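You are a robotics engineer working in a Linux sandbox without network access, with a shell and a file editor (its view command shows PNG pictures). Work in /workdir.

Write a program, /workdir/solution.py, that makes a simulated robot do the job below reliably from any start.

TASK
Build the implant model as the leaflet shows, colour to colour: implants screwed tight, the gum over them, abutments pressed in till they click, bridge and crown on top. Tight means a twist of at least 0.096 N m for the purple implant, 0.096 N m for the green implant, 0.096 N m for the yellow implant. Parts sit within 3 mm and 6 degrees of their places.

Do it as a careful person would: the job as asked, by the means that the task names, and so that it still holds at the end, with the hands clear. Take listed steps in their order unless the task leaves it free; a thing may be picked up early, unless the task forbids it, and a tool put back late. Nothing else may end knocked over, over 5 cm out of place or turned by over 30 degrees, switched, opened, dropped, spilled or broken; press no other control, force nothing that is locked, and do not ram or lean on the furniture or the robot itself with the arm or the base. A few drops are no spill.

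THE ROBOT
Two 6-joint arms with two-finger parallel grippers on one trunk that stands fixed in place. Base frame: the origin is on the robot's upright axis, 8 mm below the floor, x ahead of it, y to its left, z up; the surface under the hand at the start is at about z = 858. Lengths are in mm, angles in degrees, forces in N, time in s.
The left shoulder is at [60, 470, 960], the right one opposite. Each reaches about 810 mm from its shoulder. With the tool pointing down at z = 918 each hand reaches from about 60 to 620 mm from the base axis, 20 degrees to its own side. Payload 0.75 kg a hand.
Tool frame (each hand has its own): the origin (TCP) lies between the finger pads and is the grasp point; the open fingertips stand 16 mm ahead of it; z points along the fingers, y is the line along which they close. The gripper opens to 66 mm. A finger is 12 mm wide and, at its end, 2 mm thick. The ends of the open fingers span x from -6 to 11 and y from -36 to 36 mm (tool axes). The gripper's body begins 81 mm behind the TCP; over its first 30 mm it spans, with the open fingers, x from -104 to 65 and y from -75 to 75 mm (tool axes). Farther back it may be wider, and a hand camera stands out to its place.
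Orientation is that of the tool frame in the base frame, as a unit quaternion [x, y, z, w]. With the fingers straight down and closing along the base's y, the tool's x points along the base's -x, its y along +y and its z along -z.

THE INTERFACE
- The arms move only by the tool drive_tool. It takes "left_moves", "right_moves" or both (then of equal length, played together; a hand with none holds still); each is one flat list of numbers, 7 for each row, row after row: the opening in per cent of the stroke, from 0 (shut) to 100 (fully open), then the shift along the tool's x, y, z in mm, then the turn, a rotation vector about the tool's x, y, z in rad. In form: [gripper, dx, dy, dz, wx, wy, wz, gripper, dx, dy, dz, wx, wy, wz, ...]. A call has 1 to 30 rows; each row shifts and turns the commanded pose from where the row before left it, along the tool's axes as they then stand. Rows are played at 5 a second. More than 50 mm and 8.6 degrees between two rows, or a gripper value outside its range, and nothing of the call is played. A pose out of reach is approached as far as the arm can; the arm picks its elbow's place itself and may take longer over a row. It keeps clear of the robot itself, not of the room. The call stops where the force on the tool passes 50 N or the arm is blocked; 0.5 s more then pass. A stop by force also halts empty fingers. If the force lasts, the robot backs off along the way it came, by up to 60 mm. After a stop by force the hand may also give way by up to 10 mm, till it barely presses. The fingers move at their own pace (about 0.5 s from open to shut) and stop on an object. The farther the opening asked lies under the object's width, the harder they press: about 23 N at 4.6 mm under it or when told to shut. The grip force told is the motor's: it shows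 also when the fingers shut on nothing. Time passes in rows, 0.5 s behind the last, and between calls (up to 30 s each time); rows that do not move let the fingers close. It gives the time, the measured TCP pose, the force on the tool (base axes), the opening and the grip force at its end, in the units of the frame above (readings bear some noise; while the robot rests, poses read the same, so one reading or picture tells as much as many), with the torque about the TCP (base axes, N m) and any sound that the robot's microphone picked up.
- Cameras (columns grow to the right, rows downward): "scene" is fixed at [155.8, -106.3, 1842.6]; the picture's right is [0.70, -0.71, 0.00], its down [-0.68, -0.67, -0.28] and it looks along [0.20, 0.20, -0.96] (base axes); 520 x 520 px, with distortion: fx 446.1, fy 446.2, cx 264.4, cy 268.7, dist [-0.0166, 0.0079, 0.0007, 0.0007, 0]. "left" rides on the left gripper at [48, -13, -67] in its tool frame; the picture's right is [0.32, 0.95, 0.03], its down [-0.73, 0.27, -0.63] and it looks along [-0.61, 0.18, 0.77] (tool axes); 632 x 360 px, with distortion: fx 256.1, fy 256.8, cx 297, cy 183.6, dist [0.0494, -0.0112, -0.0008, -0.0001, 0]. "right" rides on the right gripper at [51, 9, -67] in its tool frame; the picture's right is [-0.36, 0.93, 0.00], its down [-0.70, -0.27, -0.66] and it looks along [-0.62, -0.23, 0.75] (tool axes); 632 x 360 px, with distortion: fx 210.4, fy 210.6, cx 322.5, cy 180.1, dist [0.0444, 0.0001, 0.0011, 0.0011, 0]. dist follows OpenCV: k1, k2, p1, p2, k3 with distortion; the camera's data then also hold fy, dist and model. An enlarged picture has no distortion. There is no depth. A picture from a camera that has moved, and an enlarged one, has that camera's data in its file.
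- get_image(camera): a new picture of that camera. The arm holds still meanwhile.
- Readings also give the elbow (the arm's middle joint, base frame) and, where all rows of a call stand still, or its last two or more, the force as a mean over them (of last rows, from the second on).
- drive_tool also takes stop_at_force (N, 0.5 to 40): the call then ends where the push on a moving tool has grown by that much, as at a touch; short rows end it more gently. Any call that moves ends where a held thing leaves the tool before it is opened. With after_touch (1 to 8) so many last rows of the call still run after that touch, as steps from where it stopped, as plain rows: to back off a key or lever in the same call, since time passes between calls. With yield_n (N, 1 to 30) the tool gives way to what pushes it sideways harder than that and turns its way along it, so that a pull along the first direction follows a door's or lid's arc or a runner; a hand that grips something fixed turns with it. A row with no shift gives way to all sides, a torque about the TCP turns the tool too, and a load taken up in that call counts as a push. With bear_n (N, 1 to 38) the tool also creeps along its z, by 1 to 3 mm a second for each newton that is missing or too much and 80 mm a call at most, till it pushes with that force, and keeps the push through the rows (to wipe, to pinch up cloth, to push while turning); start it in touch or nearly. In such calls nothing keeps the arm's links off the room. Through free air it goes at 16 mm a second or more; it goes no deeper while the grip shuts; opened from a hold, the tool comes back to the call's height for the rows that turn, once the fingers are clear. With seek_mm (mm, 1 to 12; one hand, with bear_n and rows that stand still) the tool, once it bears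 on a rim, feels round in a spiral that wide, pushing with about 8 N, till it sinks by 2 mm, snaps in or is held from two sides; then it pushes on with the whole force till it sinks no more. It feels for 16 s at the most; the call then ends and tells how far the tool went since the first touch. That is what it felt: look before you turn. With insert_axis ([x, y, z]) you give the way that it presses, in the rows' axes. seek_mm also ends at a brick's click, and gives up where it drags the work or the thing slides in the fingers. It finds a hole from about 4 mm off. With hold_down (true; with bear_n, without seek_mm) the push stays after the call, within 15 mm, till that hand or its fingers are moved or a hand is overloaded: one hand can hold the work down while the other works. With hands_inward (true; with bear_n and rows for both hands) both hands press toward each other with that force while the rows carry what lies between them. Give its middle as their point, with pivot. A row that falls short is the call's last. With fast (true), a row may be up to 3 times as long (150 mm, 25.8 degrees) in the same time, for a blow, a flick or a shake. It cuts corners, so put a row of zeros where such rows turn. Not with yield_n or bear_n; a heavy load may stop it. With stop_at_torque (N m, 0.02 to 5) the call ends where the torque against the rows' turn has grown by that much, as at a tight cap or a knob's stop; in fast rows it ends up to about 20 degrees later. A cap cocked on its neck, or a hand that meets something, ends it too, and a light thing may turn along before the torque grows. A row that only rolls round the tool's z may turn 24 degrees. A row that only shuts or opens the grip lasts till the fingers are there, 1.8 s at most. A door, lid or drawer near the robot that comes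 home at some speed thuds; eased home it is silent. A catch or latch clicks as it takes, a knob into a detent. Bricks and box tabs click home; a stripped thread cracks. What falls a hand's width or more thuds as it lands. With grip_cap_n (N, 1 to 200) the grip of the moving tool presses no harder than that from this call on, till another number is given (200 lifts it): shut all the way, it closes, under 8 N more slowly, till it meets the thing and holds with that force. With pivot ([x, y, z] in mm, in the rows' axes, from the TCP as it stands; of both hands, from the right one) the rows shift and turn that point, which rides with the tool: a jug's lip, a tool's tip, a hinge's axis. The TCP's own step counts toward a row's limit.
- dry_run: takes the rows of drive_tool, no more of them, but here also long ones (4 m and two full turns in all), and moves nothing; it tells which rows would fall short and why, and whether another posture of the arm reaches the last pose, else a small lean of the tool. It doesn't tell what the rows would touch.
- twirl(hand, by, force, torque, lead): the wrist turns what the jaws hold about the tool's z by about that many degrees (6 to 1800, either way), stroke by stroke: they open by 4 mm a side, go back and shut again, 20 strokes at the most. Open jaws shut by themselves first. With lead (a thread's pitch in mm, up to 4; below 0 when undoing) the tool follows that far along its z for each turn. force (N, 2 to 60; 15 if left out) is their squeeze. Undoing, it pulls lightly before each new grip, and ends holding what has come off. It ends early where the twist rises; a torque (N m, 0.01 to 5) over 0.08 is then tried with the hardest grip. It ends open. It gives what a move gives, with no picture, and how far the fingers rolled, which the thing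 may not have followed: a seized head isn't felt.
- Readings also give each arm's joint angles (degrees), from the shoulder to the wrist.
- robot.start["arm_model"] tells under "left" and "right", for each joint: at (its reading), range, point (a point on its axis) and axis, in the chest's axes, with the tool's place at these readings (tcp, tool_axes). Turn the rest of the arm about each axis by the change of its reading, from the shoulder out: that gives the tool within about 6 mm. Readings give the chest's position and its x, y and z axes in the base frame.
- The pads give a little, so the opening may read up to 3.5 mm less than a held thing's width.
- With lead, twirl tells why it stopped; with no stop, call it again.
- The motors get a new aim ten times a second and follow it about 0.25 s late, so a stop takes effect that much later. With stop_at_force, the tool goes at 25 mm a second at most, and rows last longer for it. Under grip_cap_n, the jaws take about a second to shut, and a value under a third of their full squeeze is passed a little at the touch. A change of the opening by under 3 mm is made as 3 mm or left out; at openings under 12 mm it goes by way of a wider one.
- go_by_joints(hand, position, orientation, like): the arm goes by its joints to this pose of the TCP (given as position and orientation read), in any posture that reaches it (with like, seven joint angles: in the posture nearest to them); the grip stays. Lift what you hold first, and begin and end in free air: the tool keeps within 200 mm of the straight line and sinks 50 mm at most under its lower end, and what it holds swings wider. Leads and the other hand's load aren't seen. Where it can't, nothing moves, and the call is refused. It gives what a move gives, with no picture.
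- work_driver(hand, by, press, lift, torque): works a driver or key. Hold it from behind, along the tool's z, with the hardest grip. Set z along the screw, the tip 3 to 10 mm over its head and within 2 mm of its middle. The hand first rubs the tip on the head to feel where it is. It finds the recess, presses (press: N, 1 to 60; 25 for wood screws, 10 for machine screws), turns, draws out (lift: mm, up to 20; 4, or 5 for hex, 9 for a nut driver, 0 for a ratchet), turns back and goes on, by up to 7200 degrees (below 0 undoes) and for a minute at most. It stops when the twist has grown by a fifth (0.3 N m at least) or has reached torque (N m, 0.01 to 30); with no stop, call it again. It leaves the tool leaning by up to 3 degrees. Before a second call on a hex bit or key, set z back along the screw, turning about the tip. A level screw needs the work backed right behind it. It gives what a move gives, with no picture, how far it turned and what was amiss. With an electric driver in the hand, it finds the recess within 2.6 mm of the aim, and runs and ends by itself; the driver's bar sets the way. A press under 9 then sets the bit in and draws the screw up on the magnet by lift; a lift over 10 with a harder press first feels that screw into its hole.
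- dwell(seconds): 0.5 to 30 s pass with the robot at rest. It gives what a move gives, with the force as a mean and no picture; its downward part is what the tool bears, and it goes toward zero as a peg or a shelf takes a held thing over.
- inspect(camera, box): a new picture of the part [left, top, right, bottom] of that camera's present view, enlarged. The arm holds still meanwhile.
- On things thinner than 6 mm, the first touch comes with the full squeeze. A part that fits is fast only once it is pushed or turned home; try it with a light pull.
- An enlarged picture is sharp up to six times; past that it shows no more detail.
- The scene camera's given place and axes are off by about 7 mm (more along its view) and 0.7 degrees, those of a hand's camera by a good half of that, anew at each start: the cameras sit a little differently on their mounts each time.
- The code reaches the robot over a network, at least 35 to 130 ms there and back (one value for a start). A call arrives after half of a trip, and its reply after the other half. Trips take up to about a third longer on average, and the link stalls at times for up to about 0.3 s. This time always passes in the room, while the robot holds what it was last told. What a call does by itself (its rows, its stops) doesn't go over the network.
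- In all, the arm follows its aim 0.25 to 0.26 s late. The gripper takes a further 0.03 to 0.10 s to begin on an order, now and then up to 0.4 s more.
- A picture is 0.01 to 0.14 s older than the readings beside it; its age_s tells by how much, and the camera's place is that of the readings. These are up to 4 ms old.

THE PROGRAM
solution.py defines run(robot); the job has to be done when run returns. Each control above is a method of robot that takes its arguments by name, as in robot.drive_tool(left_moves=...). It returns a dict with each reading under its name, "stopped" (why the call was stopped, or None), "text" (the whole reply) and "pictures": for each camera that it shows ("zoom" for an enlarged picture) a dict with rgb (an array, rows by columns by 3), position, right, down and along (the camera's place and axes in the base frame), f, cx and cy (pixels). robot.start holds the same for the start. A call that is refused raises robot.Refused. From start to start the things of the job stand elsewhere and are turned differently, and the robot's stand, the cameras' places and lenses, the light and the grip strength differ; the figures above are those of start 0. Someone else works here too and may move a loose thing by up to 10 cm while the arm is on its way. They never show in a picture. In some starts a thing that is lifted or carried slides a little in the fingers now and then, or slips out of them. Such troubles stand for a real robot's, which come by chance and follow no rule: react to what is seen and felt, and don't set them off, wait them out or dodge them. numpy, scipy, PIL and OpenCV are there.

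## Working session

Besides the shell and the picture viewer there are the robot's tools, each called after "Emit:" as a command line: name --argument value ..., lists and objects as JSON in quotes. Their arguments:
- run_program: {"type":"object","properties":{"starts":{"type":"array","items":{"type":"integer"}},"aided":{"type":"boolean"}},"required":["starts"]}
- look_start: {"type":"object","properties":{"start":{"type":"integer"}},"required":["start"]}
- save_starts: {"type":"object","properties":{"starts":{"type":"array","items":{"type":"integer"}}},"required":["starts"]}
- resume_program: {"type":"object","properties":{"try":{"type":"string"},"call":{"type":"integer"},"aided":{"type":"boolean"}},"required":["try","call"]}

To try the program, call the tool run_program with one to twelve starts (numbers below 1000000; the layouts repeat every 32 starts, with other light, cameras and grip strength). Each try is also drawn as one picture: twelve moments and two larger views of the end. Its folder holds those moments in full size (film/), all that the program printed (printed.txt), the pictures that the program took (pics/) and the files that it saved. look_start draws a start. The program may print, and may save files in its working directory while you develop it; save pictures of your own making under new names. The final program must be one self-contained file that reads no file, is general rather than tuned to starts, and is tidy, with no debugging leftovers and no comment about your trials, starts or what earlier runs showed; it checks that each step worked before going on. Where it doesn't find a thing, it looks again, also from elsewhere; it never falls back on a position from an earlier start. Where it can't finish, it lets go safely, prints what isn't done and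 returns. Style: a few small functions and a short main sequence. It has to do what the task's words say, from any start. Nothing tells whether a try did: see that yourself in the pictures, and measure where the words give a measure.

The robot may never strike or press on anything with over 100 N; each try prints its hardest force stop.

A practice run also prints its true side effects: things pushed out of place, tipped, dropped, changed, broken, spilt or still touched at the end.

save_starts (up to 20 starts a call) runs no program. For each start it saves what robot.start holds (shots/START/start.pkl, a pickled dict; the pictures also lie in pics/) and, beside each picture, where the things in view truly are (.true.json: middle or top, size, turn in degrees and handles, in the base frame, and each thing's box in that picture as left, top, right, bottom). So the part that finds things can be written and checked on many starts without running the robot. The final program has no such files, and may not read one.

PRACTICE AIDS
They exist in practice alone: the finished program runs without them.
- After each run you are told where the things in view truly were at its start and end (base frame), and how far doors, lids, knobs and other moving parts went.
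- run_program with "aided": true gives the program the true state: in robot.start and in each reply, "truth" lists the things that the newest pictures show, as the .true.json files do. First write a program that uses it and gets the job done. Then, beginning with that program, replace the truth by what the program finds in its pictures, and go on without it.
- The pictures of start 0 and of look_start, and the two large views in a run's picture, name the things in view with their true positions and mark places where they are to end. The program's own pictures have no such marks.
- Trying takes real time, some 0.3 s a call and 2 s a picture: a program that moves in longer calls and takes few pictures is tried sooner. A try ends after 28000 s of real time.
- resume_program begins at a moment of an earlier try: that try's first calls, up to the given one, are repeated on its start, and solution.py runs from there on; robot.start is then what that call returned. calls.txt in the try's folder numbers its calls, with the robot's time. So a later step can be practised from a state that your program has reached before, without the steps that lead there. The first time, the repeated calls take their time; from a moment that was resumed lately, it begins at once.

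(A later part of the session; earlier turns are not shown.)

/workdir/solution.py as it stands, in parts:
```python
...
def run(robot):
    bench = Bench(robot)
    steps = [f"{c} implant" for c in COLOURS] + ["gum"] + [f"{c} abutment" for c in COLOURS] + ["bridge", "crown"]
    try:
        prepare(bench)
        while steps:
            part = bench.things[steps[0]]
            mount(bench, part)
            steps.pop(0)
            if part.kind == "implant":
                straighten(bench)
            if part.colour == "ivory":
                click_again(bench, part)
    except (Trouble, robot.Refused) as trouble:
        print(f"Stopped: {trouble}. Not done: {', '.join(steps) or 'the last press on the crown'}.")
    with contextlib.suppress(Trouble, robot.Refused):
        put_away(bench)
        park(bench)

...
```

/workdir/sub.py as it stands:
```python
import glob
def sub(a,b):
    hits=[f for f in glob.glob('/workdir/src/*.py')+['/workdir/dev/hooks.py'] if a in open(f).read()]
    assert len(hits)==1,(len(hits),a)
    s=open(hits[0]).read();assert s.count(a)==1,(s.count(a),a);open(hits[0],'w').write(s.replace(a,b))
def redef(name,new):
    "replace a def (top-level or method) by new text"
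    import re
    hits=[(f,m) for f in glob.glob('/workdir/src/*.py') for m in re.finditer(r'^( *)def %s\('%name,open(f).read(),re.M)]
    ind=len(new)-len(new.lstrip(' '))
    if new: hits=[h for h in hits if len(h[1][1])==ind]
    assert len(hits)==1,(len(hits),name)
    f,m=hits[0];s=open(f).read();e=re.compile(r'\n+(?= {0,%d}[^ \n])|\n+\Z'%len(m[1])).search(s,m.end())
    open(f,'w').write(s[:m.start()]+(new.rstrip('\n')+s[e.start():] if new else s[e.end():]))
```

```bash
cd /workdir && cat src/90_task.py && cat build.py && cat s.sh o.sh
```

```text
# ---------------------------------------------------------------- the steps of the job

CLICK_FORCE = 45
STIFF, TIGHT = .12, .3  # N m at the wrist's motor, of which about .05 is its own friction
INSIDE = {"implant": 8, "gum": 10, "abutment": 4.5, "bridge": 10, "crown": 6}
PRESS_AT = {"gum": (5, 0, 15), "abutment": (0, 0, 30), "bridge": (0, 0, 26), "crown": (0, 0, 26)}


def goal_of(bench, part):
    return bench.seat(part, max(SEATED[part.kind], -14))


def height(bench, part):
    """How far the part is above its seat."""
    return (inv(bench.seat(part, SEATED[part.kind])) @ part.place)[2, 3]


def unclicked(bench, *newest):
    """Whether one of the abutments put in was not heard to click, or was heard to pop out again."""
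    mounted = sum(part.kind == "abutment" and part.level is not None for part in bench.things.values())
    return mounted + len(newest) > sum(arm.clicks for arm in bench.arms)


def press(bench, arm, part, least, most):
    """Lowers and pushes the held part, then eases off; tells whether it has found its way in.

    It gets the least force in any case, and once it is inside, up to the most or till it clicks."""
    clicks = arm.clicks
    arm.dip(height(bench, part))
    for force in range(0, most, 3):
        if not arm.held or arm.clicks > clicks or most < CLICK_FORCE and height(bench, part) < 1:
            break
        if force > least and height(bench, part) > INSIDE[part.kind] or not arm.push(3, part.middle()):
            break
    arm.ease()
    return arm.clicks > clicks or arm.held and height(bench, part) < INSIDE[part.kind]


def caught(bench, part):
    """Whether a part's foot has at least entered the mouth of its place."""
    return height(bench, part) < (ENTRY[part.kind] - SEATED[part.kind]) * part.scale - 1.5


def press_on(bench, part, most, along=0):
    """Presses on a part in its place with the shut fingertips, till a click or up to a force."""
    point = apply(goal_of(bench, part), (PRESS_AT[part.kind] + along * X) * part.scale)
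    arm, (joints,) = next(fingertip_paths(bench, point[None], 4, part, bench.jaw), (None, [None]))
    if arm is None:
        raise Trouble(f"the {part.name} is out of reach for pressing")
    park(bench, bench.other(arm))
    arm.opening, clicks = 0, arm.clicks
    if travel(bench, arm, arm.dipped(joints, -30)):
        arm.settle(arm.tool_at(arm.dipped(joints, -20)), [.7, .7, 3, 3, 3, 5], 16 * Z)
        arm.dip(20)
        for _ in range(0, most, 3):
            if arm.clicks == clicks and apply(arm.tool, 16 * Z)[2] > point[2] - 6:
                arm.push(3, point)
        arm.ease()
        arm.dip(-30)


def sits(bench, arm, part):
    """Whether the part, now let go, is seen in its hole, or level on its seat."""
    view = arm.camera.look(part.corners(), 10).behind(bench.solids(part))
    place, score = refit(part, part.place, view, [1, 1, 2, 2, 2, 4])
    if score < .7:
        place, score = max((place, score), in_place(bench, part, view, part.middle()), key=lambda found: found[1])
    if score > (.45 if part.round else .75):
        part.place = place
    elif not visit(bench, arm, part, view_along(bench, arm, part.middle(), (150, 220), X - Z)):
        return False
    off = min((gap(twin, part.place) for twin in twins(part, bench.seat(part, SEATED[part.kind]))), key=norm)
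    if part.round:
        return np.all(abs(off) < [6, 6, 14, 12, 12, 180])
    return np.all(abs(off) < [5, 5, 5, 4, 4, 4]) and off[2] < 2.5


def within_reach(bench, arm, put):
    """Whether the held part can be brought to its place as it now sits in the hand."""
    return attainable(bench, arm, arm.solve(tool_for(arm.held, arm.grasp, goal_of(bench, arm.held), put.tool)), 3)


def roomiest(bench, arm, part):
    """The opening that keeps the fingers farthest from both the part and its surroundings."""
    def least_gap(opening):
        return min(bench.room(arm, arm.joints[None], opening, [part])[0][0], (opening - arm.source.width) / 2).round()

    return max(np.minimum(arm.source.width + np.array([20, 16, 12, 8]), WIDEST), key=least_gap)


def insert(bench, part, put):
    """Lowers the held part on to its place and lets go once it is in; tells whether it is."""
    arm, planned = put.arm, inv(put.tool) @ put.place

    def above(clearance, aside=(0, 0, 0)):
        tool = tool_for(part, arm.grasp, bench.seat(part, ENTRY[part.kind] - 3), put.tool)
        return arm.dipped(arm.solve(shifted(tool, aside)), -3 - clearance)

    for aside in (0 * X, 0 * X, *turn(Z, [0, 180, 90, 270, 45, 225, 135, 315]) @ (1.6 * X)):
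        if not (hover(bench, arm, lambda: above(32)) and check_hold(bench, arm) and within_reach(bench, arm, put)):
            break
        arm.follow([above(32), above(5)], .3)
        arm.settle(arm.tool_at(above(5, aside)), [.5, .5, 2, 1.2, 1.2, 4 if part.round else .5], arm.grasp[:3, 3])
        most = CLICK_FORCE if part.kind == "abutment" and norm((arm.grasp - planned)[:3, 3]) < 9 else 6
        inside = arm.held and press(bench, arm, part, 6, most)
        if inside or arm.held and caught(bench, part) and press(bench, arm, part, 15, most):
            let_go(arm, roomiest(bench, arm, part))
            return True
        arm.follow([above(12)], .2)
    return False


def on_head(arm, part, lean, rolls):
    """Postures that hold an implant's head, the hand leaning and rolled round the implant by these angles."""
    facings = pose(turn(Z, heading(part.middle() - arm.shoulder) - np.asarray(rolls)), part.place[:3, 3])
    return arm.solve(facings @ grasp(40 * part.scale * Z, 0, -lean, 0, 10.5))


def longest_stroke(bench, part):
    """The arm, its lean and the first and last angle of the longest free stroke round an implant."""
    found, rolls = [], np.arange(-160, 161, 4)
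    for arm, lean in itertools.product(bench.arms, range(0, 46, 5)):
        postures = on_head(arm, part, lean, rolls)
        barred = rolls[(joint_margin(postures) < 0) | (bench.room(arm, postures, 34, [part, *bench.arms])[0] < 1)]
        first, last = max(barred[barred <= 0], default=-164) + 4, min(barred[barred >= 0], default=164) - 4
        if last - first > 30:
            found.append((last - first - 2 * lean, arm, lean, first, last))
    if not found:
        raise Trouble(f"the {part.name} is out of reach for turning")
    return max(found, key=lambda stroke: stroke[0])[1:]


def twist(arm):
    return -np.dot(arm.reply[f"{arm.name}_moment"], arm.tool[:3, 2])


def stroke(bench, arm, part, lean, roll, last):
    """Turns the gripped implant on, bearing down so that the jaw stays put, in small steps near the end.

    Returns how sure it is to be tight: 2 for a hard stop, 1 for a stiff stretch, on which the pads may slip."""
    stiff = []
    while roll < last and len(stiff) < 9:
        near = part.level < 2 - SHANK_LENGTH
        step = min(48 if not near else 6 if not stiff else 2 if stiff[-1] < TIGHT else .7, last - roll)
        bench.fix(part, max(part.level - PITCH * step / 360, -SHANK_LENGTH))
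        if not arm.follow(on_head(arm, part, lean, np.linspace(roll, roll + step, 7)[1:]), .8, 5):
            break
        if arm.width < 24 * part.scale - 4:
            break
        roll += step
        stiff = stiff + [twist(arm)] if near and twist(arm) > STIFF or len(stiff) > 4 else []
        if stiff and (min(stiff[-2:]) > TIGHT or stiff[-1] > 1.3 * TIGHT):
            return 2
    return int(len(stiff) > 4 and max(stiff) > (STIFF + TIGHT) / 2)


def tighten(bench, part):
    """Screws an implant in, stroke by stroke, until it is felt tight in more than one grip."""
    arm, lean, first, last = longest_stroke(bench, part)
    park(bench, bench.other(arm))
    arm.opening, sure, before = 34, 0, bench.jaw.place
    for _ in range(1500 // (last - first) + 4):
        start = max(first, -20) if sure else first
        if not hover(bench, arm, lambda: arm.dipped(on_head(arm, part, lean, start), -HOVER)):
            break
        jaw_turned, before = gap(bench.jaw.place, before)[5] > 4, bench.jaw.place
        if sure and jaw_turned:
            return True
        descend(arm, arm.tool_at(on_head(arm, part, lean, start)), HOVER, 1.2)
        gripped = arm.grip(0) and abs(arm.width - 24 * part.scale + 1) < 2.2
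        felt = gripped and stroke(bench, arm, part, lean, start, last)
        sure = felt and sure + felt
        arm.ease()
        let_go(arm, 34, HOVER)
        if sure > 2 or not gripped:
            break
    return sure > 2


def screw_in(bench, part):
    """Tells whether the implant got tight, or else that it isn't in its hole after all."""
    level = SEATED[part.kind]
    for _ in range(4):
        bench.fix(part, level)
        if tighten(bench, part):
            return True
        refresh(bench, bench.jaw)
        level, part.level = part.level, None
        if not sits(bench, bench.nearest_arm(part.middle()), part):
            return False
    raise Trouble(f"the {part.name} did not get tight")


def straighten(bench):
    """Pushes an end of the jaw back if it has crept far off while an implant was turned."""
    jaw, home = bench.jaw, bench.homes[bench.jaw]
    model = [jaw] + [part for part in bench.things.values() if part.level is not None]
    for _ in range(4):
        refresh(bench, jaw)
        off, x = max(((apply(inv(jaw.place) @ home, x * X)[1], x) for x in (-70, 70)), key=lambda end: abs(end[0]))
        if abs(off) < 24 or clearance(jaw, home, bench.solids(*model)) < -4:
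            break
        side = np.sign(off)
        if path := push_path(bench, apply(jaw.place, [x, -26 * side, 38]), side * jaw.place[:3, 1], abs(off), *model):
            push_along(bench, *path)


def secure(bench, arm, part):
    """Finishes a part that has been put in its place; tells whether it is tight, clicked in or right down."""
    if part.kind == "implant":
        return sits(bench, arm, part) and screw_in(bench, part)
    if part.kind == "abutment":
        if unclicked(bench, part) and sits(bench, arm, part):
            press_on(bench, part, CLICK_FORCE)
        return not unclicked(bench, part)
    if sits(bench, arm, part):
        return True
    viewpoint = arm.joints
    press_on(bench, part, 15)
    part.place, arm.opening = shifted(part.place, -height(bench, part) * Z), WIDEST
    park(bench, bench.other(arm))
    return travel(bench, arm, viewpoint) and sits(bench, arm, part)


def clear_way(bench, part, attempt):
    """Moves what lies on the part or on the jaw, or stands too near for a good grasp, or else the part itself.

    Tells whether it did."""
    for other in bench.loose(part):
        if other.kind in SEATED and (lies_on(other, part) or lies_on(other, bench.jaw)):
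            if shift_by_plan(bench, other, lambda: plan_move(bench, other, goal_of(bench, other), direct=False)):
                return True
    take = plan_move(bench, part, goal_of(bench, part))[0]
    if (attempt > 5 or take is None or take.score < -7.5) and make_room(bench, part):
        return True
    return attempt > 1 and (take is None or len(part.missed) > 3) and shove(bench, part)


def mount(bench, part):
    """Gets a part on to its place from wherever it lies, by way of the table if it needs another grasp."""
    for attempt in range(16):
        refresh(bench, part)
        if part.colour == "ivory" and (attempt or part.place[2, 2] < .9):
            examine(bench, part)
        goal = goal_of(bench, part)
        put = not clear_way(bench, part, attempt) and fetch(bench, part, lambda: plan_move(bench, part, goal))
        if put and put.place is not goal:
            set_down(bench, put)
        elif put and within_reach(bench, put.arm, put) and insert(bench, part, put) and secure(bench, put.arm, part):
            return bench.fix(part, -SHANK_LENGTH if part.kind == "implant" else SEATED[part.kind])
        put_away(bench)
    raise Trouble(f"the {part.name} would not go on its place")


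def click_again(bench, teeth):
    """Presses on the teeth, over their abutments, if one of these has popped out meanwhile."""
    for along in (-42, 42, -42, 42) if teeth.kind == "bridge" else (0, 0):
        if unclicked(bench):
            press_on(bench, teeth, CLICK_FORCE, along)
    if unclicked(bench):
        print(f"An abutment under the {teeth.name} has not clicked in again.")


def run(robot):
    bench = Bench(robot)
    steps = [f"{c} implant" for c in COLOURS] + ["gum"] + [f"{c} abutment" for c in COLOURS] + ["bridge", "crown"]
    try:
        prepare(bench)
        while steps:
            part = bench.things[steps[0]]
            mount(bench, part)
            steps.pop(0)
            if part.kind == "implant":
                straighten(bench)
            if part.colour == "ivory":
                click_again(bench, part)
    except (Trouble, robot.Refused) as trouble:
        print(f"Stopped: {trouble}. Not done: {', '.join(steps)}.")
    with contextlib.suppress(Trouble, robot.Refused):
        put_away(bench)
        park(bench)
import glob,sys
src=''.join(open(f).read() for f in sorted(glob.glob('/workdir/src/*.py'))).rstrip()+'\n'
open('/workdir/dev/core.py','w').write(src)
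if sys.argv[1:]==['final']: open('/workdir/solution.py','w').write(src)
elif sys.argv[1:]: open('/workdir/solution.py','w').write(src+open('/workdir/dev/hooks.py').read()+open('/workdir/exp/%s.py'%sys.argv[1]).read())
compile(src,'core','exec')
import dis,builtins,types
def names(c):
    for i in dis.get_instructions(c): yield i.opname,i.argval
    for k in c.co_consts:
        if isinstance(k,types.CodeType): yield from names(k)
N=[(o,a) for o,a in names(compile(open('/workdir/solution.py').read(),'s','exec')) if isinstance(a,str)]
und={a for o,a in N if o in('LOAD_GLOBAL','LOAD_NAME')}-{a for o,a in N if o in('STORE_NAME','STORE_GLOBAL')}-set(dir(builtins))
if und: print('UNDEFINED',und)
#!/bin/bash
# short digest of a run: only the unusual lines, repeats folded
for r in "$@"; do echo "== $r"; ./o.sh $r 150 | grep -v -e SNAPSHOT -e ' V ' -e '\] grasp' -e '^ *= ' -e pressed -e 'insert -> True' -e 'tighten(' -e 'tighten -> True' -e 'plan \[' -e 'press(.*True' -e longest -e roomiest -e 'sits(.*True' -e '^ *tw ' -e 'heard: snap$' -e 'stops so far' -e 'lamp scene' -e '^scale' -e 'insert(' -e 'set_down(' -e 'check_hold(' -e 'search(.*\(left\|right\)' -e 'commanded pose is now' | sed -e 's/^\[\([0-9]*\) [0-9]*s\] mount(\(.\)[a-z]* \(.\).*/@\1\2\3/' -e 's/^\[\([0-9]*\) [0-9]*s\] mount(\(.*\))/@\1\2/' -e 's/ [0-9]*s\]/]/' -e 's/ -> False/!/' -e 's/\(yellow\|purple\|green\) \(i\|a\)[a-z]*/\1\2/' -e 's/\(visit\|descend\|take_up\|plan_aside\)(\([a-z]*\).*\(.\)$/\1(\2)\3/'| python -c "
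import sys,re
last=None;out=''
for l in sys.stdin:
    l=l.strip();k=re.sub(r'[-\d.]+','',l)
    if k==last: out+='+';continue
    last=k;out+=('\n' if l[0]=='@' and len(out.split('\n')[-1])>40 else ' ')+l
print('\n'.join(x[:900] for x in out.split('\n')))"; done
#!/bin/bash
cat runs/$1/out.txt | uniq | cut -c1-${2:-230} | sed 's/\.0\b//g; s/  */ /g'
```

```bash
cd /workdir && python - <<'EOF'
from sub import *
sub("""Not done: {', '.join(steps)}.")""", """Not done: {', '.join(steps) or 'the last press on the crown'}.")""")
EOF
awk 'length>120' src/*.py; python build.py all; tail -5 solution.py; rm -rf tmp/src_056; cp -r src tmp/src_056
```

```text
    try: _run(robot)
    except Exception: print(traceback.format_exc())
    verdict(B);print('real',time.time()-robot.t0)
after('examine',lambda b,p:(print('  [%d] examined'%SPY.n),compare(b,[p.name])))
after('push_along',lambda b,a,q:(print('  [%d] PUSHED'%SPY.n,a.name,a.tool_at(q[0])[:3,3],a.tool_at(q[-1])[:3,3],'jaw before',short(b.jaw.place))))
```

Emit:
run_program --starts '[224,225,226,227,228,229,230,231,233,234,235,264]' --aided true

```text
start 224: the program ran to its end; ended at 1239 s after 816 calls; force stops 0; side effects: none; picture: runs/056_start224/film.png
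truly, at the start (base frame, mm): gum mask middle [390.0, -209.0, 865.0], turned -19.0 degrees; single crown middle [539.0, 391.0, 873.0], turned 174.0 degrees; dental bridge middle [458.0, 294.0, 873.0], turned 167.0 degrees; purple implant middle [562.0, 321.0, 868.0], turned 108.0 degrees; green implant middle [454.0, 407.0, 868.0], turned -39.0 degrees; yellow implant middle [514.0, -82.0, 867.0], turned 138.0 degrees; green abutment middle [490.0, -39.0, 867.0], turned 179.0 degrees; yellow abutment middle [518.0, -188.0, 872.0], turned 19.0 degrees; purple abutment middle [519.0, -263.0, 872.0], turned -44.0 degrees; abutment stand middle [409.0, -140.0, 867.0], turned -101.0 degrees; jawbone model middle [423.0, 24.0, 885.0], turned -101.0 degrees; implant stand middle [477.0, 196.0, 880.0], turned 64.0 degrees; end lamp lower arm middle [675.0, -140.0, 1135.0], turned to 0.0 degrees (shut -30.0, open 30.0); end lamp swivel middle [641.0, -155.0, 904.0], turned to 0.0 degrees (shut -70.0, open 70.0)
truly, at the end (base frame, mm): gum mask middle [419.0, 25.0, 918.0], turned -100.0 degrees; single crown middle [430.0, 82.0, 942.0], turned -102.0 degrees; dental bridge middle [415.0, 6.0, 942.0], turned -101.0 degrees; purple implant middle [423.0, 44.0, 904.0], turned -121.0 degrees; yellow implant middle [430.0, 82.0, 904.0], turned -109.0 degrees; green abutment middle [408.0, -33.0, 930.0], turned -123.0 degrees; yellow abutment middle [430.0, 82.0, 930.0], turned -35.0 degrees; abutment stand middle [409.0, -140.0, 867.0], turned -101.0 degrees; jawbone model middle [419.0, 25.0, 885.0], turned -101.0 degrees; implant stand middle [477.0, 196.0, 880.0], turned 64.0 degrees
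truly, parts that move: end lamp lower arm turns from -30 (shut) to 30 (open) degrees: 0 at the start, 0 to 0 on the way, 0 at the end; end lamp swivel turns from -70 (shut) to 70 (open) degrees: 0 at the start, 0 to 0 on the way, 0 at the end; syringe screw plunger turns from 0 (shut) to 360 (open) degrees: 0 at the start, 0 to 0 on the way, 0 at the end; teaching lamp lower arm turns from -30 (shut) to 30 (open) degrees: 0 at the start, 0 to 0 on the way, 0 at the end; syringe screw plunger turns from 0 (shut) to 360 (open) degrees: 0 at the start, 0 to 0 on the way, 0 at the end; syringe screw plunger turns from 0 (shut) to 360 (open) degrees: 0 at the start, 0 to 0 on the way, 0 at the end; teaching lamp swivel turns from -70 (shut) to 70 (open) degrees: -0 at the start, -0 to -0 on the way, -0 at the end; syringe screw plunger turns from 0 (shut) to 360 (open) degrees: 0 at the start, 0 to 0 on the way, 0 at the end
VERDICT OK False

start 225: the program ran to its end; ended at 1344 s after 864 calls; force stops 0; side effects: none; picture: runs/056_start225/film.png
truly, at the start (base frame, mm): gum mask middle [354.0, -387.0, 865.0], turned -18.0 degrees; single crown middle [405.0, 127.0, 874.0], turned -45.0 degrees; dental bridge middle [409.0, 293.0, 874.0], turned 14.0 degrees; purple implant middle [274.0, 133.0, 868.0], turned -87.0 degrees; green implant middle [328.0, 120.0, 868.0], turned 169.0 degrees; yellow implant middle [458.0, 165.0, 867.0], turned -160.0 degrees; green abutment middle [376.0, -342.0, 867.0], turned 32.0 degrees; yellow abutment middle [445.0, -68.0, 872.0], turned 8.0 degrees; purple abutment middle [298.0, -370.0, 877.0], turned 166.0 degrees; abutment stand middle [382.0, -305.0, 867.0], turned -93.0 degrees; jawbone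 model middle [353.0, -148.0, 885.0], turned -92.0 degrees; end lamp lower arm middle [626.0, -268.0, 1135.0], turned to 0.0 degrees (shut -30.0, open 30.0); teaching lamp lower arm middle [671.0, 526.0, 1119.0], turned to 0.0 degrees (shut -30.0, open 30.0); end lamp swivel middle [594.0, -288.0, 903.0], turned to 0.0 degrees (shut -70.0, open 70.0); teaching lamp swivel middle [618.0, 505.0, 903.0], turned to -0.0 degrees (shut -70.0, open 70.0); implant stand middle [372.0, 24.0, 875.0], turned -89.0 degrees
truly, at the end (base frame, mm): gum mask middle [343.0, -152.0, 920.0], turned -94.0 degrees; single crown middle [346.0, -91.0, 945.0], turned 86.0 degrees; dental bridge middle [341.0, -172.0, 945.0], turned -94.0 degrees; green implant middle [338.0, -212.0, 905.0], turned 115.0 degrees; yellow implant middle [347.0, -91.0, 905.0], turned 38.0 degrees; jawbone model middle [342.0, -151.0, 885.0], turned -94.0 degrees; implant stand middle [372.0, 24.0, 875.0], turned -89.0 degrees; abutment stand middle [395.0, -285.0, 867.0], turned -92.0 degrees
truly, parts that move: end lamp lower arm turns from -30 (shut) to 30 (open) degrees: 0 at the start, 0 to 0 on the way, 0 at the end; teaching lamp lower arm turns from -30 (shut) to 30 (open) degrees: 0 at the start, 0 to 0 on the way, 0 at the end; end lamp swivel turns from -70 (shut) to 70 (open) degrees: 0 at the start, 0 to 0 on the way, 0 at the end; teaching lamp swivel turns from -70 (shut) to 70 (open) degrees: -0 at the start, -0 to -0 on the way, -0 at the end; syringe screw plunger turns from 0 (shut) to 360 (open) degrees: -0 at the start, -0 to -0 on the way, -0 at the end; syringe screw plunger turns from 0 (shut) to 360 (open) degrees: -0 at the start, -0 to -0 on the way, -0 at the end; syringe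 screw plunger turns from 0 (shut) to 360 (open) degrees: -0 at the start, -0 to -0 on the way, -0 at the end; syringe screw plunger turns from 0 (shut) to 360 (open) degrees: 0 at the start, 0 to 0 on the way, 0 at the end
VERDICT OK False

start 226: the program ran to its end; ended at 1312 s after 809 calls; force stops 0; side effects: none; picture: runs/056_start226/film.png
truly, at the start (base frame, mm): gum mask middle [507.0, -304.0, 864.0], turned -167.0 degrees; single crown middle [536.0, 131.0, 873.0], turned -135.0 degrees; dental bridge middle [382.0, 352.0, 873.0], turned 172.0 degrees; purple implant middle [468.0, 100.0, 867.0], turned 50.0 degrees; green implant middle [410.0, 201.0, 868.0], turned -122.0 degrees; yellow implant middle [393.0, 298.0, 867.0], turned -26.0 degrees; green abutment middle [345.0, -264.0, 866.0], turned 144.0 degrees; yellow abutment middle [516.0, 73.0, 871.0], turned 35.0 degrees; implant stand middle [379.0, 116.0, 874.0], turned -93.0 degrees; jawbone model middle [385.0, -45.0, 884.0], turned -102.0 degrees; abutment stand middle [387.0, -197.0, 880.0], turned -121.0 degrees; implant model leaflet middle [671.0, 106.0, 983.0], turned -97.0 degrees; end lamp lower arm middle [649.0, -173.0, 1135.0], turned to 0.0 degrees (shut -30.0, open 30.0); end lamp swivel middle [616.0, -191.0, 903.0], turned to 0.0 degrees (shut -70.0, open 70.0)
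truly, at the end (base frame, mm): gum mask middle [375.0, -35.0, 917.0], turned -100.0 degrees; single crown middle [385.0, 23.0, 942.0], turned 80.0 degrees; dental bridge middle [372.0, -53.0, 942.0], turned -100.0 degrees; purple implant middle [379.0, -15.0, 903.0], turned -125.0 degrees; green implant middle [365.0, -92.0, 903.0], turned -125.0 degrees; yellow implant middle [386.0, 23.0, 903.0], turned -127.0 degrees; yellow abutment middle [386.0, 23.0, 929.0], turned -137.0 degrees; implant stand middle [353.0, 119.0, 874.0], turned -93.0 degrees; abutment stand middle [387.0, -197.0, 880.0], turned -121.0 degrees; jawbone model middle [375.0, -34.0, 884.0], turned -100.0 degrees
truly, parts that move: end lamp lower arm turns from -30 (shut) to 30 (open) degrees: 0 at the start, 0 to 0 on the way, 0 at the end; end lamp swivel turns from -70 (shut) to 70 (open) degrees: 0 at the start, 0 to 0 on the way, 0 at the end; syringe screw plunger turns from 0 (shut) to 360 (open) degrees: -0 at the start, -0 to -0 on the way, -0 at the end; teaching lamp lower arm turns from -30 (shut) to 30 (open) degrees: 0 at the start, 0 to 0 on the way, 0 at the end; syringe screw plunger turns from 0 (shut) to 360 (open) degrees: 0 at the start, 0 to 0 on the way, 0 at the end; syringe screw plunger turns from 0 (shut) to 360 (open) degrees: 0 at the start, 0 to 0 on the way, 0 at the end; syringe screw plunger turns from 0 (shut) to 360 (open) degrees: -0 at the start, -0 to -0 on the way, -0 at the end; syringe screw plunger turns from 0 (shut) to 360 (open) degrees: 0 at the start, 0 to 0 on the way, 0 at the end
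VERDICT OK False

start 227: the program ran to its end; ended at 1228 s after 790 calls; force stops 0; side effects: none; picture: runs/056_start227/film.png
truly, at the start (base frame, mm): gum mask middle [463.0, -271.0, 861.0], turned 5.0 degrees; single crown middle [481.0, 75.0, 870.0], turned -143.0 degrees; dental bridge middle [316.0, 306.0, 870.0], turned 81.0 degrees; purple implant middle [433.0, 279.0, 864.0], turned 79.0 degrees; green implant middle [484.0, 214.0, 865.0], turned -46.0 degrees; yellow implant middle [333.0, 126.0, 881.0], turned -150.0 degrees; green abutment middle [320.0, -146.0, 863.0], turned 145.0 degrees; yellow abutment middle [461.0, -52.0, 868.0], turned -101.0 degrees; purple abutment middle [504.0, -180.0, 868.0], turned -176.0 degrees; implant stand middle [384.0, 138.0, 871.0], turned -79.0 degrees; jawbone model middle [387.0, -13.0, 881.0], turned -84.0 degrees; abutment stand middle [427.0, -177.0, 864.0], turned -65.0 degrees; implant model leaflet middle [632.0, 167.0, 983.0], turned -78.0 degrees; end lamp lower arm middle [674.0, -94.0, 1132.0], turned to 0.0 degrees (shut -30.0, open 30.0); end lamp swivel middle [646.0, -119.0, 900.0], turned to 0.0 degrees (shut -70.0, open 70.0)
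truly, at the end (base frame, mm): gum mask middle [383.0, -6.0, 915.0], turned -87.0 degrees; single crown middle [379.0, 54.0, 939.0], turned -87.0 degrees; dental bridge middle [384.0, -25.0, 939.0], turned -87.0 degrees; green implant middle [386.0, -64.0, 900.0], turned -141.0 degrees; yellow implant middle [380.0, 54.0, 900.0], turned 102.0 degrees; green abutment middle [386.0, -64.0, 927.0], turned -169.0 degrees; implant stand middle [384.0, 138.0, 871.0], turned -79.0 degrees; jawbone model middle [383.0, -5.0, 881.0], turned -87.0 degrees; abutment stand middle [427.0, -177.0, 864.0], turned -65.0 degrees
truly, parts that move: end lamp lower arm turns from -30 (shut) to 30 (open) degrees: 0 at the start, 0 to 0 on the way, 0 at the end; end lamp swivel turns from -70 (shut) to 70 (open) degrees: 0 at the start, 0 to 0 on the way, 0 at the end; syringe screw plunger turns from 0 (shut) to 360 (open) degrees: 0 at the start, 0 to 0 on the way, 0 at the end; syringe screw plunger turns from 0 (shut) to 360 (open) degrees: 0 at the start, 0 to 0 on the way, 0 at the end; syringe screw plunger turns from 0 (shut) to 360 (open) degrees: 0 at the start, 0 to 0 on the way, 0 at the end; teaching lamp swivel turns from -70 (shut) to 70 (open) degrees: -0 at the start, -0 to -0 on the way, -0 at the end
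VERDICT OK False

start 228: the program ran to its end; ended at 1531 s after 989 calls; force stops 0; side effects: none; picture: runs/056_start228/film.png
truly, at the start (base frame, mm): gum mask middle [405.0, -242.0, 859.0], turned -21.0 degrees; single crown middle [471.0, 443.0, 868.0], turned -104.0 degrees; dental bridge middle [350.0, 362.0, 868.0], turned 80.0 degrees; purple implant middle [523.0, 182.0, 862.0], turned -169.0 degrees; green implant middle [499.0, 270.0, 862.0], turned 103.0 degrees; yellow implant middle [492.0, 45.0, 861.0], turned 176.0 degrees; green abutment middle [545.0, -62.0, 861.0], turned -134.0 degrees; yellow abutment middle [475.0, -202.0, 866.0], turned -1.0 degrees; purple abutment middle [519.0, -126.0, 861.0], turned -110.0 degrees; abutment stand middle [407.0, -128.0, 861.0], turned -93.0 degrees; jawbone model middle [401.0, 33.0, 880.0], turned -92.0 degrees; implant stand middle [425.0, 197.0, 869.0], turned -89.0 degrees; implant model leaflet middle [657.0, 168.0, 978.0], turned -96.0 degrees; end lamp lower arm middle [670.0, -91.0, 1129.0], turned to 0.0 degrees (shut -30.0, open 30.0); end lamp swivel middle [638.0, -110.0, 897.0], turned to 0.0 degrees (shut -70.0, open 70.0)
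truly, at the end (base frame, mm): gum mask middle [396.0, 34.0, 915.0], turned -93.0 degrees; single crown middle [398.0, 97.0, 941.0], turned -93.0 degrees; dental bridge middle [394.0, 14.0, 941.0], turned -93.0 degrees; purple implant middle [396.0, 55.0, 900.0], turned 23.0 degrees; green implant middle [392.0, -28.0, 900.0], turned 20.0 degrees; yellow abutment middle [398.0, 96.0, 927.0], turned -90.0 degrees; implant stand middle [403.0, 210.0, 869.0], turned -89.0 degrees; abutment stand middle [407.0, -128.0, 861.0], turned -93.0 degrees; jawbone model middle [395.0, 34.0, 880.0], turned -93.0 degrees
truly, parts that move: end lamp lower arm turns from -30 (shut) to 30 (open) degrees: 0 at the start, 0 to 0 on the way, 0 at the end; end lamp swivel turns from -70 (shut) to 70 (open) degrees: 0 at the start, 0 to 0 on the way, 0 at the end; teaching lamp lower arm turns from -30 (shut) to 30 (open) degrees: 0 at the start, 0 to 0 on the way, 0 at the end; teaching lamp swivel turns from -70 (shut) to 70 (open) degrees: -0 at the start, -0 to -0 on the way, -0 at the end; syringe screw plunger turns from 0 (shut) to 360 (open) degrees: 0 at the start, 0 to 0 on the way, 0 at the end; syringe screw plunger turns from 0 (shut) to 360 (open) degrees: 0 at the start, 0 to 0 on the way, 0 at the end; syringe screw plunger turns from 0 (shut) to 360 (open) degrees: 0 at the start, 0 to 0 on the way, 0 at the end; syringe screw plunger turns from 0 (shut) to 360 (open) degrees: -0 at the start, -0 to -0 on the way, -0 at the end
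VERDICT OK False

start 229: the program ran to its end; ended at 1453 s after 937 calls; force stops 0; side effects: none; picture: runs/056_start229/film.png
truly, at the start (base frame, mm): gum mask middle [508.0, -274.0, 860.0], turned 13.0 degrees; single crown middle [460.0, 287.0, 869.0], turned 103.0 degrees; dental bridge middle [398.0, 211.0, 869.0], turned -5.0 degrees; purple implant middle [395.0, 75.0, 863.0], turned -18.0 degrees; green implant middle [356.0, 280.0, 864.0], turned 59.0 degrees; yellow implant middle [453.0, 351.0, 863.0], turned -80.0 degrees; green abutment middle [397.0, -279.0, 862.0], turned 110.0 degrees; yellow abutment middle [480.0, -222.0, 862.0], turned -31.0 degrees; purple abutment middle [600.0, -91.0, 867.0], turned 84.0 degrees; implant stand middle [406.0, 129.0, 870.0], turned -75.0 degrees; jawbone model middle [451.0, -35.0, 880.0], turned -80.0 degrees; abutment stand middle [496.0, -177.0, 863.0], turned -73.0 degrees; implant model leaflet middle [662.0, 147.0, 978.0], turned -88.0 degrees; end lamp lower arm middle [741.0, -99.0, 1131.0], turned to 0.0 degrees (shut -30.0, open 30.0)
truly, at the end (base frame, mm): gum mask middle [442.0, -34.0, 914.0], turned -80.0 degrees; single crown middle [432.0, 25.0, 938.0], turned 100.0 degrees; dental bridge middle [445.0, -53.0, 938.0], turned -80.0 degrees; purple implant middle [439.0, -14.0, 899.0], turned -177.0 degrees; green implant middle [453.0, -92.0, 899.0], turned 105.0 degrees; green abutment middle [453.0, -92.0, 925.0], turned 138.0 degrees; implant stand middle [405.0, 154.0, 870.0], turned -87.0 degrees; jawbone model middle [442.0, -34.0, 880.0], turned -80.0 degrees
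truly, parts that move: end lamp lower arm turns from -30 (shut) to 30 (open) degrees: 0 at the start, 0 to 0 on the way, 0 at the end; end lamp swivel turns from -70 (shut) to 70 (open) degrees: 0 at the start, 0 to 0 on the way, 0 at the end; teaching lamp lower arm turns from -30 (shut) to 30 (open) degrees: 0 at the start, 0 to 0 on the way, 0 at the end; syringe screw plunger turns from 0 (shut) to 360 (open) degrees: -0 at the start, -0 to -0 on the way, -0 at the end; syringe screw plunger turns from 0 (shut) to 360 (open) degrees: 0 at the start, 0 to 0 on the way, 0 at the end; syringe screw plunger turns from 0 (shut) to 360 (open) degrees: 0 at the start, 0 to 0 on the way, 0 at the end; syringe screw plunger turns from 0 (shut) to 360 (open) degrees: 0 at the start, 0 to 0 on the way, 0 at the end; syringe screw plunger turns from 0 (shut) to 360 (open) degrees: 0 at the start, 0 to 0 on the way, 0 at the end
VERDICT OK False

start 230: the program ran to its end; ended at 1244 s after 765 calls; force stops 0; side effects: none; picture: runs/056_start230/film.png
truly, at the start (base frame, mm): gum mask middle [401.0, -402.0, 850.0], turned -24.0 degrees; single crown middle [530.0, 107.0, 859.0], turned 94.0 degrees; dental bridge middle [486.0, 244.0, 859.0], turned -126.0 degrees; purple implant middle [396.0, 1.0, 853.0], turned -93.0 degrees; green implant middle [558.0, -243.0, 854.0], turned 95.0 degrees; yellow implant middle [430.0, 141.0, 853.0], turned 102.0 degrees; green abutment middle [326.0, -255.0, 852.0], turned -145.0 degrees; yellow abutment middle [398.0, -349.0, 852.0], turned 168.0 degrees; purple abutment middle [512.0, -151.0, 852.0], turned -180.0 degrees; abutment stand middle [426.0, -292.0, 853.0], turned -92.0 degrees;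 jawbone model middle [439.0, -130.0, 871.0], turned -100.0 degrees; end lamp lower arm middle [691.0, -288.0, 1120.0], turned to 0.0 degrees (shut -30.0, open 30.0); implant stand middle [493.0, 29.0, 861.0], turned -112.0 degrees
truly, at the end (base frame, mm): gum mask middle [435.0, -134.0, 907.0], turned -99.0 degrees; single crown middle [445.0, -73.0, 933.0], turned 79.0 degrees; dental bridge middle [432.0, -154.0, 933.0], turned 81.0 degrees; yellow implant middle [445.0, -72.0, 891.0], turned -42.0 degrees; jawbone model middle [435.0, -134.0, 871.0], turned -99.0 degrees; abutment stand middle [426.0, -292.0, 853.0], turned -92.0 degrees
truly, parts that move: end lamp lower arm turns from -30 (shut) to 30 (open) degrees: 0 at the start, 0 to 0 on the way, 0 at the end; end lamp swivel turns from -70 (shut) to 70 (open) degrees: 0 at the start, 0 to 0 on the way, 0 at the end; teaching lamp lower arm turns from -30 (shut) to 30 (open) degrees: 0 at the start, 0 to 0 on the way, 0 at the end; syringe screw plunger turns from 0 (shut) to 360 (open) degrees: 0 at the start, 0 to 0 on the way, 0 at the end; teaching lamp swivel turns from -70 (shut) to 70 (open) degrees: -0 at the start, -0 to -0 on the way, -0 at the end; syringe screw plunger turns from 0 (shut) to 360 (open) degrees: -0 at the start, -0 to -0 on the way, -0 at the end; syringe screw plunger turns from 0 (shut) to 360 (open) degrees: 0 at the start, 0 to 0 on the way, 0 at the end; syringe screw plunger turns from 0 (shut) to 360 (open) degrees: 0 at the start, 0 to 0 on the way, 0 at the end
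VERDICT OK False

start 231: the program ran to its end; ended at 1790 s after 1135 calls; force stops 0; side effects: none; picture: runs/056_start231/film.png
truly, at the start (base frame, mm): gum mask middle [405.0, -295.0, 859.0], turned -2.0 degrees; single crown middle [432.0, 319.0, 868.0], turned 17.0 degrees; dental bridge middle [492.0, 195.0, 868.0], turned 1.0 degrees; purple implant middle [335.0, 35.0, 862.0], turned -58.0 degrees; green implant middle [529.0, 288.0, 863.0], turned -8.0 degrees; yellow implant middle [535.0, -64.0, 862.0], turned 14.0 degrees; green abutment middle [478.0, -229.0, 861.0], turned 168.0 degrees; yellow abutment middle [480.0, 21.0, 867.0], turned 161.0 degrees; purple abutment middle [505.0, -281.0, 861.0], turned 111.0 degrees; abutment stand middle [406.0, -190.0, 862.0], turned -91.0 degrees; implant stand middle [445.0, 124.0, 875.0], turned -168.0 degrees; jawbone model middle [413.0, -46.0, 879.0], turned -93.0 degrees; end lamp lower arm middle [681.0, -174.0, 1130.0], turned to 0.0 degrees (shut -30.0, open 30.0); end lamp swivel middle [649.0, -194.0, 898.0], turned to 0.0 degrees (shut -70.0, open 70.0); implant model leaflet middle [676.0, 72.0, 982.0], turned -95.0 degrees
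truly, at the end (base frame, mm): gum mask middle [390.0, -41.0, 913.0], turned -93.0 degrees; single crown middle [394.0, 18.0, 938.0], turned -94.0 degrees; dental bridge middle [389.0, -60.0, 938.0], turned -94.0 degrees; purple implant middle [391.0, -21.0, 899.0], turned -23.0 degrees; green implant middle [387.0, -100.0, 899.0], turned -73.0 degrees; green abutment middle [387.0, -100.0, 925.0], turned -163.0 degrees; yellow abutment middle [394.0, 18.0, 925.0], turned 98.0 degrees; purple abutment middle [391.0, -21.0, 925.0], turned 43.0 degrees; abutment stand middle [406.0, -190.0, 862.0], turned -91.0 degrees; jawbone model middle [390.0, -41.0, 879.0], turned -94.0 degrees; implant stand middle [445.0, 124.0, 875.0], turned -168.0 degrees
truly, parts that move: end lamp lower arm turns from -30 (shut) to 30 (open) degrees: 0 at the start, 0 to 0 on the way, 0 at the end; end lamp swivel turns from -70 (shut) to 70 (open) degrees: 0 at the start, 0 to 0 on the way, 0 at the end; teaching lamp lower arm turns from -30 (shut) to 30 (open) degrees: 0 at the start, 0 to 0 on the way, 0 at the end; syringe screw plunger turns from 0 (shut) to 360 (open) degrees: 0 at the start, 0 to 0 on the way, 0 at the end; syringe screw plunger turns from 0 (shut) to 360 (open) degrees: 0 at the start, 0 to 0 on the way, 0 at the end; syringe screw plunger turns from 0 (shut) to 360 (open) degrees: 0 at the start, 0 to 0 on the way, 0 at the end; teaching lamp swivel turns from -70 (shut) to 70 (open) degrees: -0 at the start, -0 to -0 on the way, -0 at the end; syringe screw plunger turns from 0 (shut) to 360 (open) degrees: 0 at the start, 0 to 0 on the way, 0 at the end
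VERDICT OK False

start 233: the program ran to its end; ended at 1585 s after 963 calls; force stops 0; side effects: none; picture: runs/056_start233/film.png
truly, at the start (base frame, mm): gum mask middle [376.0, -290.0, 855.0], turned -8.0 degrees; single crown middle [501.0, 162.0, 863.0], turned 143.0 degrees; dental bridge middle [506.0, 310.0, 863.0], turned 151.0 degrees; purple implant middle [447.0, 231.0, 858.0], turned -71.0 degrees; green implant middle [524.0, -94.0, 858.0], turned 102.0 degrees; yellow implant middle [387.0, 81.0, 857.0], turned 157.0 degrees; green abutment middle [546.0, 21.0, 857.0], turned -168.0 degrees; yellow abutment middle [343.0, -113.0, 857.0], turned -40.0 degrees; purple abutment middle [318.0, -280.0, 860.0], turned 93.0 degrees; abutment stand middle [412.0, -224.0, 871.0], turned -137.0 degrees; jawbone model middle [429.0, -60.0, 875.0], turned -101.0 degrees; implant stand middle [476.0, 99.0, 865.0], turned -101.0 degrees; end lamp lower arm middle [678.0, -223.0, 1125.0], turned to 0.0 degrees (shut -30.0, open 30.0); end lamp swivel middle [644.0, -238.0, 893.0], turned to 0.0 degrees (shut -70.0, open 70.0)
truly, at the end (base frame, mm): gum mask middle [425.0, -61.0, 909.0], turned -99.0 degrees; single crown middle [434.0, -1.0, 934.0], turned -99.0 degrees; dental bridge middle [422.0, -81.0, 934.0], turned 81.0 degrees; purple implant middle [428.0, -41.0, 895.0], turned -162.0 degrees; yellow implant middle [435.0, -1.0, 895.0], turned -45.0 degrees; green abutment middle [415.0, -120.0, 922.0], turned 124.0 degrees; yellow abutment middle [435.0, -1.0, 922.0], turned -48.0 degrees; abutment stand middle [412.0, -224.0, 871.0], turned -137.0 degrees; jawbone model middle [425.0, -61.0, 875.0], turned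 -99.0 degrees
truly, parts that move: end lamp lower arm turns from -30 (shut) to 30 (open) degrees: 0 at the start, 0 to 0 on the way, 0 at the end; end lamp swivel turns from -70 (shut) to 70 (open) degrees: 0 at the start, 0 to 0 on the way, 0 at the end; teaching lamp swivel turns from -70 (shut) to 70 (open) degrees: -0 at the start, -0 to -0 on the way, -0 at the end; syringe screw plunger turns from 0 (shut) to 360 (open) degrees: -0 at the start, -0 to -0 on the way, -0 at the end; syringe screw plunger turns from 0 (shut) to 360 (open) degrees: -0 at the start, -0 to -0 on the way, -0 at the end; syringe screw plunger turns from 0 (shut) to 360 (open) degrees: 0 at the start, 0 to 0 on the way, 0 at the end; syringe screw plunger turns from 0 (shut) to 360 (open) degrees: 0 at the start, 0 to 0 on the way, 0 at the end
VERDICT OK False

start 234: the program ran to its end; ended at 1282 s after 793 calls; force stops 0; side effects: none; picture: runs/056_start234/film.png
truly, at the start (base frame, mm): gum mask middle [390.0, -242.0, 864.0], turned -13.0 degrees; single crown middle [433.0, 348.0, 872.0], turned 22.0 degrees; dental bridge middle [341.0, 282.0, 872.0], turned 178.0 degrees; purple implant middle [465.0, 293.0, 867.0], turned 65.0 degrees; green implant middle [453.0, 82.0, 867.0], turned -147.0 degrees; yellow implant middle [334.0, 343.0, 866.0], turned 16.0 degrees; green abutment middle [522.0, -134.0, 865.0], turned 2.0 degrees; yellow abutment middle [474.0, -222.0, 871.0], turned -98.0 degrees; purple abutment middle [419.0, -194.0, 871.0], turned 172.0 degrees; jawbone model middle [360.0, 35.0, 884.0], turned -93.0 degrees; implant stand middle [388.0, 204.0, 874.0], turned -85.0 degrees; abutment stand middle [443.0, -155.0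, 866.0], turned -110.0 degrees; end lamp lower arm middle [634.0, -84.0, 1134.0], turned to 0.0 degrees (shut -30.0, open 30.0); end lamp swivel middle [603.0, -105.0, 902.0], turned to 0.0 degrees (shut -70.0, open 70.0); implant model leaflet middle [612.0, 223.0, 986.0], turned -90.0 degrees
truly, at the end (base frame, mm): gum mask middle [358.0, 36.0, 918.0], turned -92.0 degrees; single crown middle [361.0, 95.0, 944.0], turned 88.0 degrees; dental bridge middle [357.0, 15.0, 944.0], turned -92.0 degrees; green implant middle [356.0, -26.0, 904.0], turned -48.0 degrees; yellow implant middle [361.0, 96.0, 904.0], turned 38.0 degrees; purple abutment middle [359.0, 55.0, 931.0], turned -114.0 degrees; jawbone model middle [358.0, 35.0, 884.0], turned -92.0 degrees; implant stand middle [388.0, 204.0, 874.0], turned -85.0 degrees; abutment stand middle [443.0, -155.0, 866.0], turned -110.0 degrees
truly, parts that move: end lamp lower arm turns from -30 (shut) to 30 (open) degrees: 0 at the start, 0 to 0 on the way, 0 at the end; end lamp swivel turns from -70 (shut) to 70 (open) degrees: 0 at the start, 0 to 0 on the way, 0 at the end; teaching lamp lower arm turns from -30 (shut) to 30 (open) degrees: 0 at the start, 0 to 0 on the way, 0 at the end; syringe screw plunger turns from 0 (shut) to 360 (open) degrees: 0 at the start, 0 to 0 on the way, 0 at the end; syringe screw plunger turns from 0 (shut) to 360 (open) degrees: -0 at the start, -0 to -0 on the way, -0 at the end; teaching lamp swivel turns from -70 (shut) to 70 (open) degrees: -0 at the start, -0 to -0 on the way, -0 at the end; syringe screw plunger turns from 0 (shut) to 360 (open) degrees: 0 at the start, 0 to 0 on the way, 0 at the end
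VERDICT OK False

start 235: the program ran to its end; ended at 1338 s after 841 calls; force stops 1, the hardest at 50 N; side effects: none; picture: runs/056_start235/film.png
truly, at the start (base frame, mm): gum mask middle [485.0, -407.0, 859.0], turned 156.0 degrees; single crown middle [521.0, -121.0, 867.0], turned -72.0 degrees; dental bridge middle [470.0, 304.0, 867.0], turned 17.0 degrees; purple implant middle [445.0, 107.0, 861.0], turned -79.0 degrees; green implant middle [334.0, -141.0, 862.0], turned -104.0 degrees; yellow implant middle [479.0, 187.0, 861.0], turned -113.0 degrees; green abutment middle [364.0, -366.0, 860.0], turned -65.0 degrees; yellow abutment middle [526.0, -302.0, 860.0], turned -106.0 degrees; purple abutment middle [536.0, -233.0, 861.0], turned 103.0 degrees; abutment stand middle [434.0, -298.0, 874.0], turned -42.0 degrees; jawbone model middle [427.0, -126.0, 878.0], turned -96.0 degrees; end lamp lower arm middle [690.0, -267.0, 1129.0], turned to 0.0 degrees (shut -30.0, open 30.0); end lamp swivel middle [657.0, -285.0, 897.0], turned to 0.0 degrees (shut -70.0, open 70.0); teaching lamp swivel middle [741.0, 504.0, 897.0], turned to -0.0 degrees (shut -70.0, open 70.0); teaching lamp lower arm middle [796.0, 521.0, 1113.0], turned to 0.0 degrees (shut -30.0, open 30.0); implant stand middle [458.0, 29.0, 874.0], turned -157.0 degrees
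truly, at the end (base frame, mm): gum mask middle [427.0, -126.0, 911.0], turned -96.0 degrees; single crown middle [433.0, -68.0, 936.0], turned -95.0 degrees; dental bridge middle [424.0, -145.0, 936.0], turned 84.0 degrees; yellow implant middle [433.0, -68.0, 897.0], turned -157.0 degrees; jawbone model middle [426.0, -126.0, 878.0], turned -96.0 degrees; abutment stand middle [433.0, -298.0, 874.0], turned -5.0 degrees; implant stand middle [458.0, 29.0, 874.0], turned -157.0 degrees
truly, parts that move: end lamp lower arm turns from -30 (shut) to 30 (open) degrees: 0 at the start, 0 to 0 on the way, 0 at the end; end lamp swivel turns from -70 (shut) to 70 (open) degrees: 0 at the start, 0 to 0 on the way, 0 at the end; teaching lamp swivel turns from -70 (shut) to 70 (open) degrees: -0 at the start, -0 to -0 on the way, -0 at the end; teaching lamp lower arm turns from -30 (shut) to 30 (open) degrees: 0 at the start, 0 to 0 on the way, 0 at the end; syringe screw plunger turns from 0 (shut) to 360 (open) degrees: 0 at the start, 0 to 0 on the way, 0 at the end; syringe screw plunger turns from 0 (shut) to 360 (open) degrees: -0 at the start, -0 to -0 on the way, -0 at the end; syringe screw plunger turns from 0 (shut) to 360 (open) degrees: 0 at the start, 0 to 0 on the way, 0 at the end; syringe screw plunger turns from 0 (shut) to 360 (open) degrees: 0 at the start, 0 to 0 on the way, 0 at the end
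VERDICT OK False

start 264: the program ran to its end; ended at 1644 s after 1126 calls; force stops 0; side effects: none; picture: runs/056_start264/film.png
truly, at the start (base frame, mm): gum mask middle [597.0, -315.0, 849.0], turned -170.0 degrees; single crown middle [467.0, 213.0, 858.0], turned -25.0 degrees; dental bridge middle [561.0, 291.0, 858.0], turned -71.0 degrees; purple implant middle [405.0, 243.0, 852.0], turned 164.0 degrees; green implant middle [401.0, -19.0, 852.0], turned -152.0 degrees; yellow implant middle [424.0, -79.0, 852.0], turned 41.0 degrees; green abutment middle [633.0, -239.0, 851.0], turned -130.0 degrees; yellow abutment middle [628.0, -59.0, 851.0], turned 46.0 degrees; purple abutment middle [460.0, -213.0, 851.0], turned -115.0 degrees; abutment stand middle [534.0, -248.0, 851.0], turned -82.0 degrees; jawbone model middle [498.0, -85.0, 870.0], turned -84.0 degrees; implant stand middle [486.0, 84.0, 859.0], turned -87.0 degrees; end lamp lower arm middle [785.0, -160.0, 1119.0], turned to 0.0 degrees (shut -30.0, open 30.0); end lamp swivel middle [757.0, -185.0, 887.0], turned to 0.0 degrees (shut -70.0, open 70.0)
truly, at the end (base frame, mm): gum mask middle [495.0, -85.0, 906.0], turned -84.0 degrees; single crown middle [489.0, -22.0, 932.0], turned -84.0 degrees; dental bridge middle [498.0, -105.0, 932.0], turned -83.0 degrees; purple implant middle [494.0, -64.0, 890.0], turned -25.0 degrees; green implant middle [503.0, -147.0, 890.0], turned 17.0 degrees; yellow implant middle [489.0, -22.0, 890.0], turned 23.0 degrees; yellow abutment middle [489.0, -22.0, 919.0], turned 108.0 degrees; purple abutment middle [494.0, -64.0, 919.0], turned -171.0 degrees
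truly, parts that move: end lamp lower arm turns from -30 (shut) to 30 (open) degrees: 0 at the start, 0 to 0 on the way, 0 at the end; end lamp swivel turns from -70 (shut) to 70 (open) degrees: 0 at the start, 0 to 0 on the way, 0 at the end; syringe screw plunger turns from 0 (shut) to 360 (open) degrees: 0 at the start, 0 to 0 on the way, 0 at the end; syringe screw plunger turns from 0 (shut) to 360 (open) degrees: 0 at the start, 0 to 0 on the way, 0 at the end; syringe screw plunger turns from 0 (shut) to 360 (open) degrees: -0 at the start, -0 to -0 on the way, -0 at the end; syringe screw plunger turns from 0 (shut) to 360 (open) degrees: 0 at the start, 0 to 0 on the way, 0 at the end; syringe screw plunger turns from 0 (shut) to 360 (open) degrees: 0 at the start, 0 to 0 on the way, 0 at the end; syringe screw plunger turns from 0 (shut) to 360 (open) degrees: 0 at the start, 0 to 0 on the way, 0 at the end
VERDICT OK False
```

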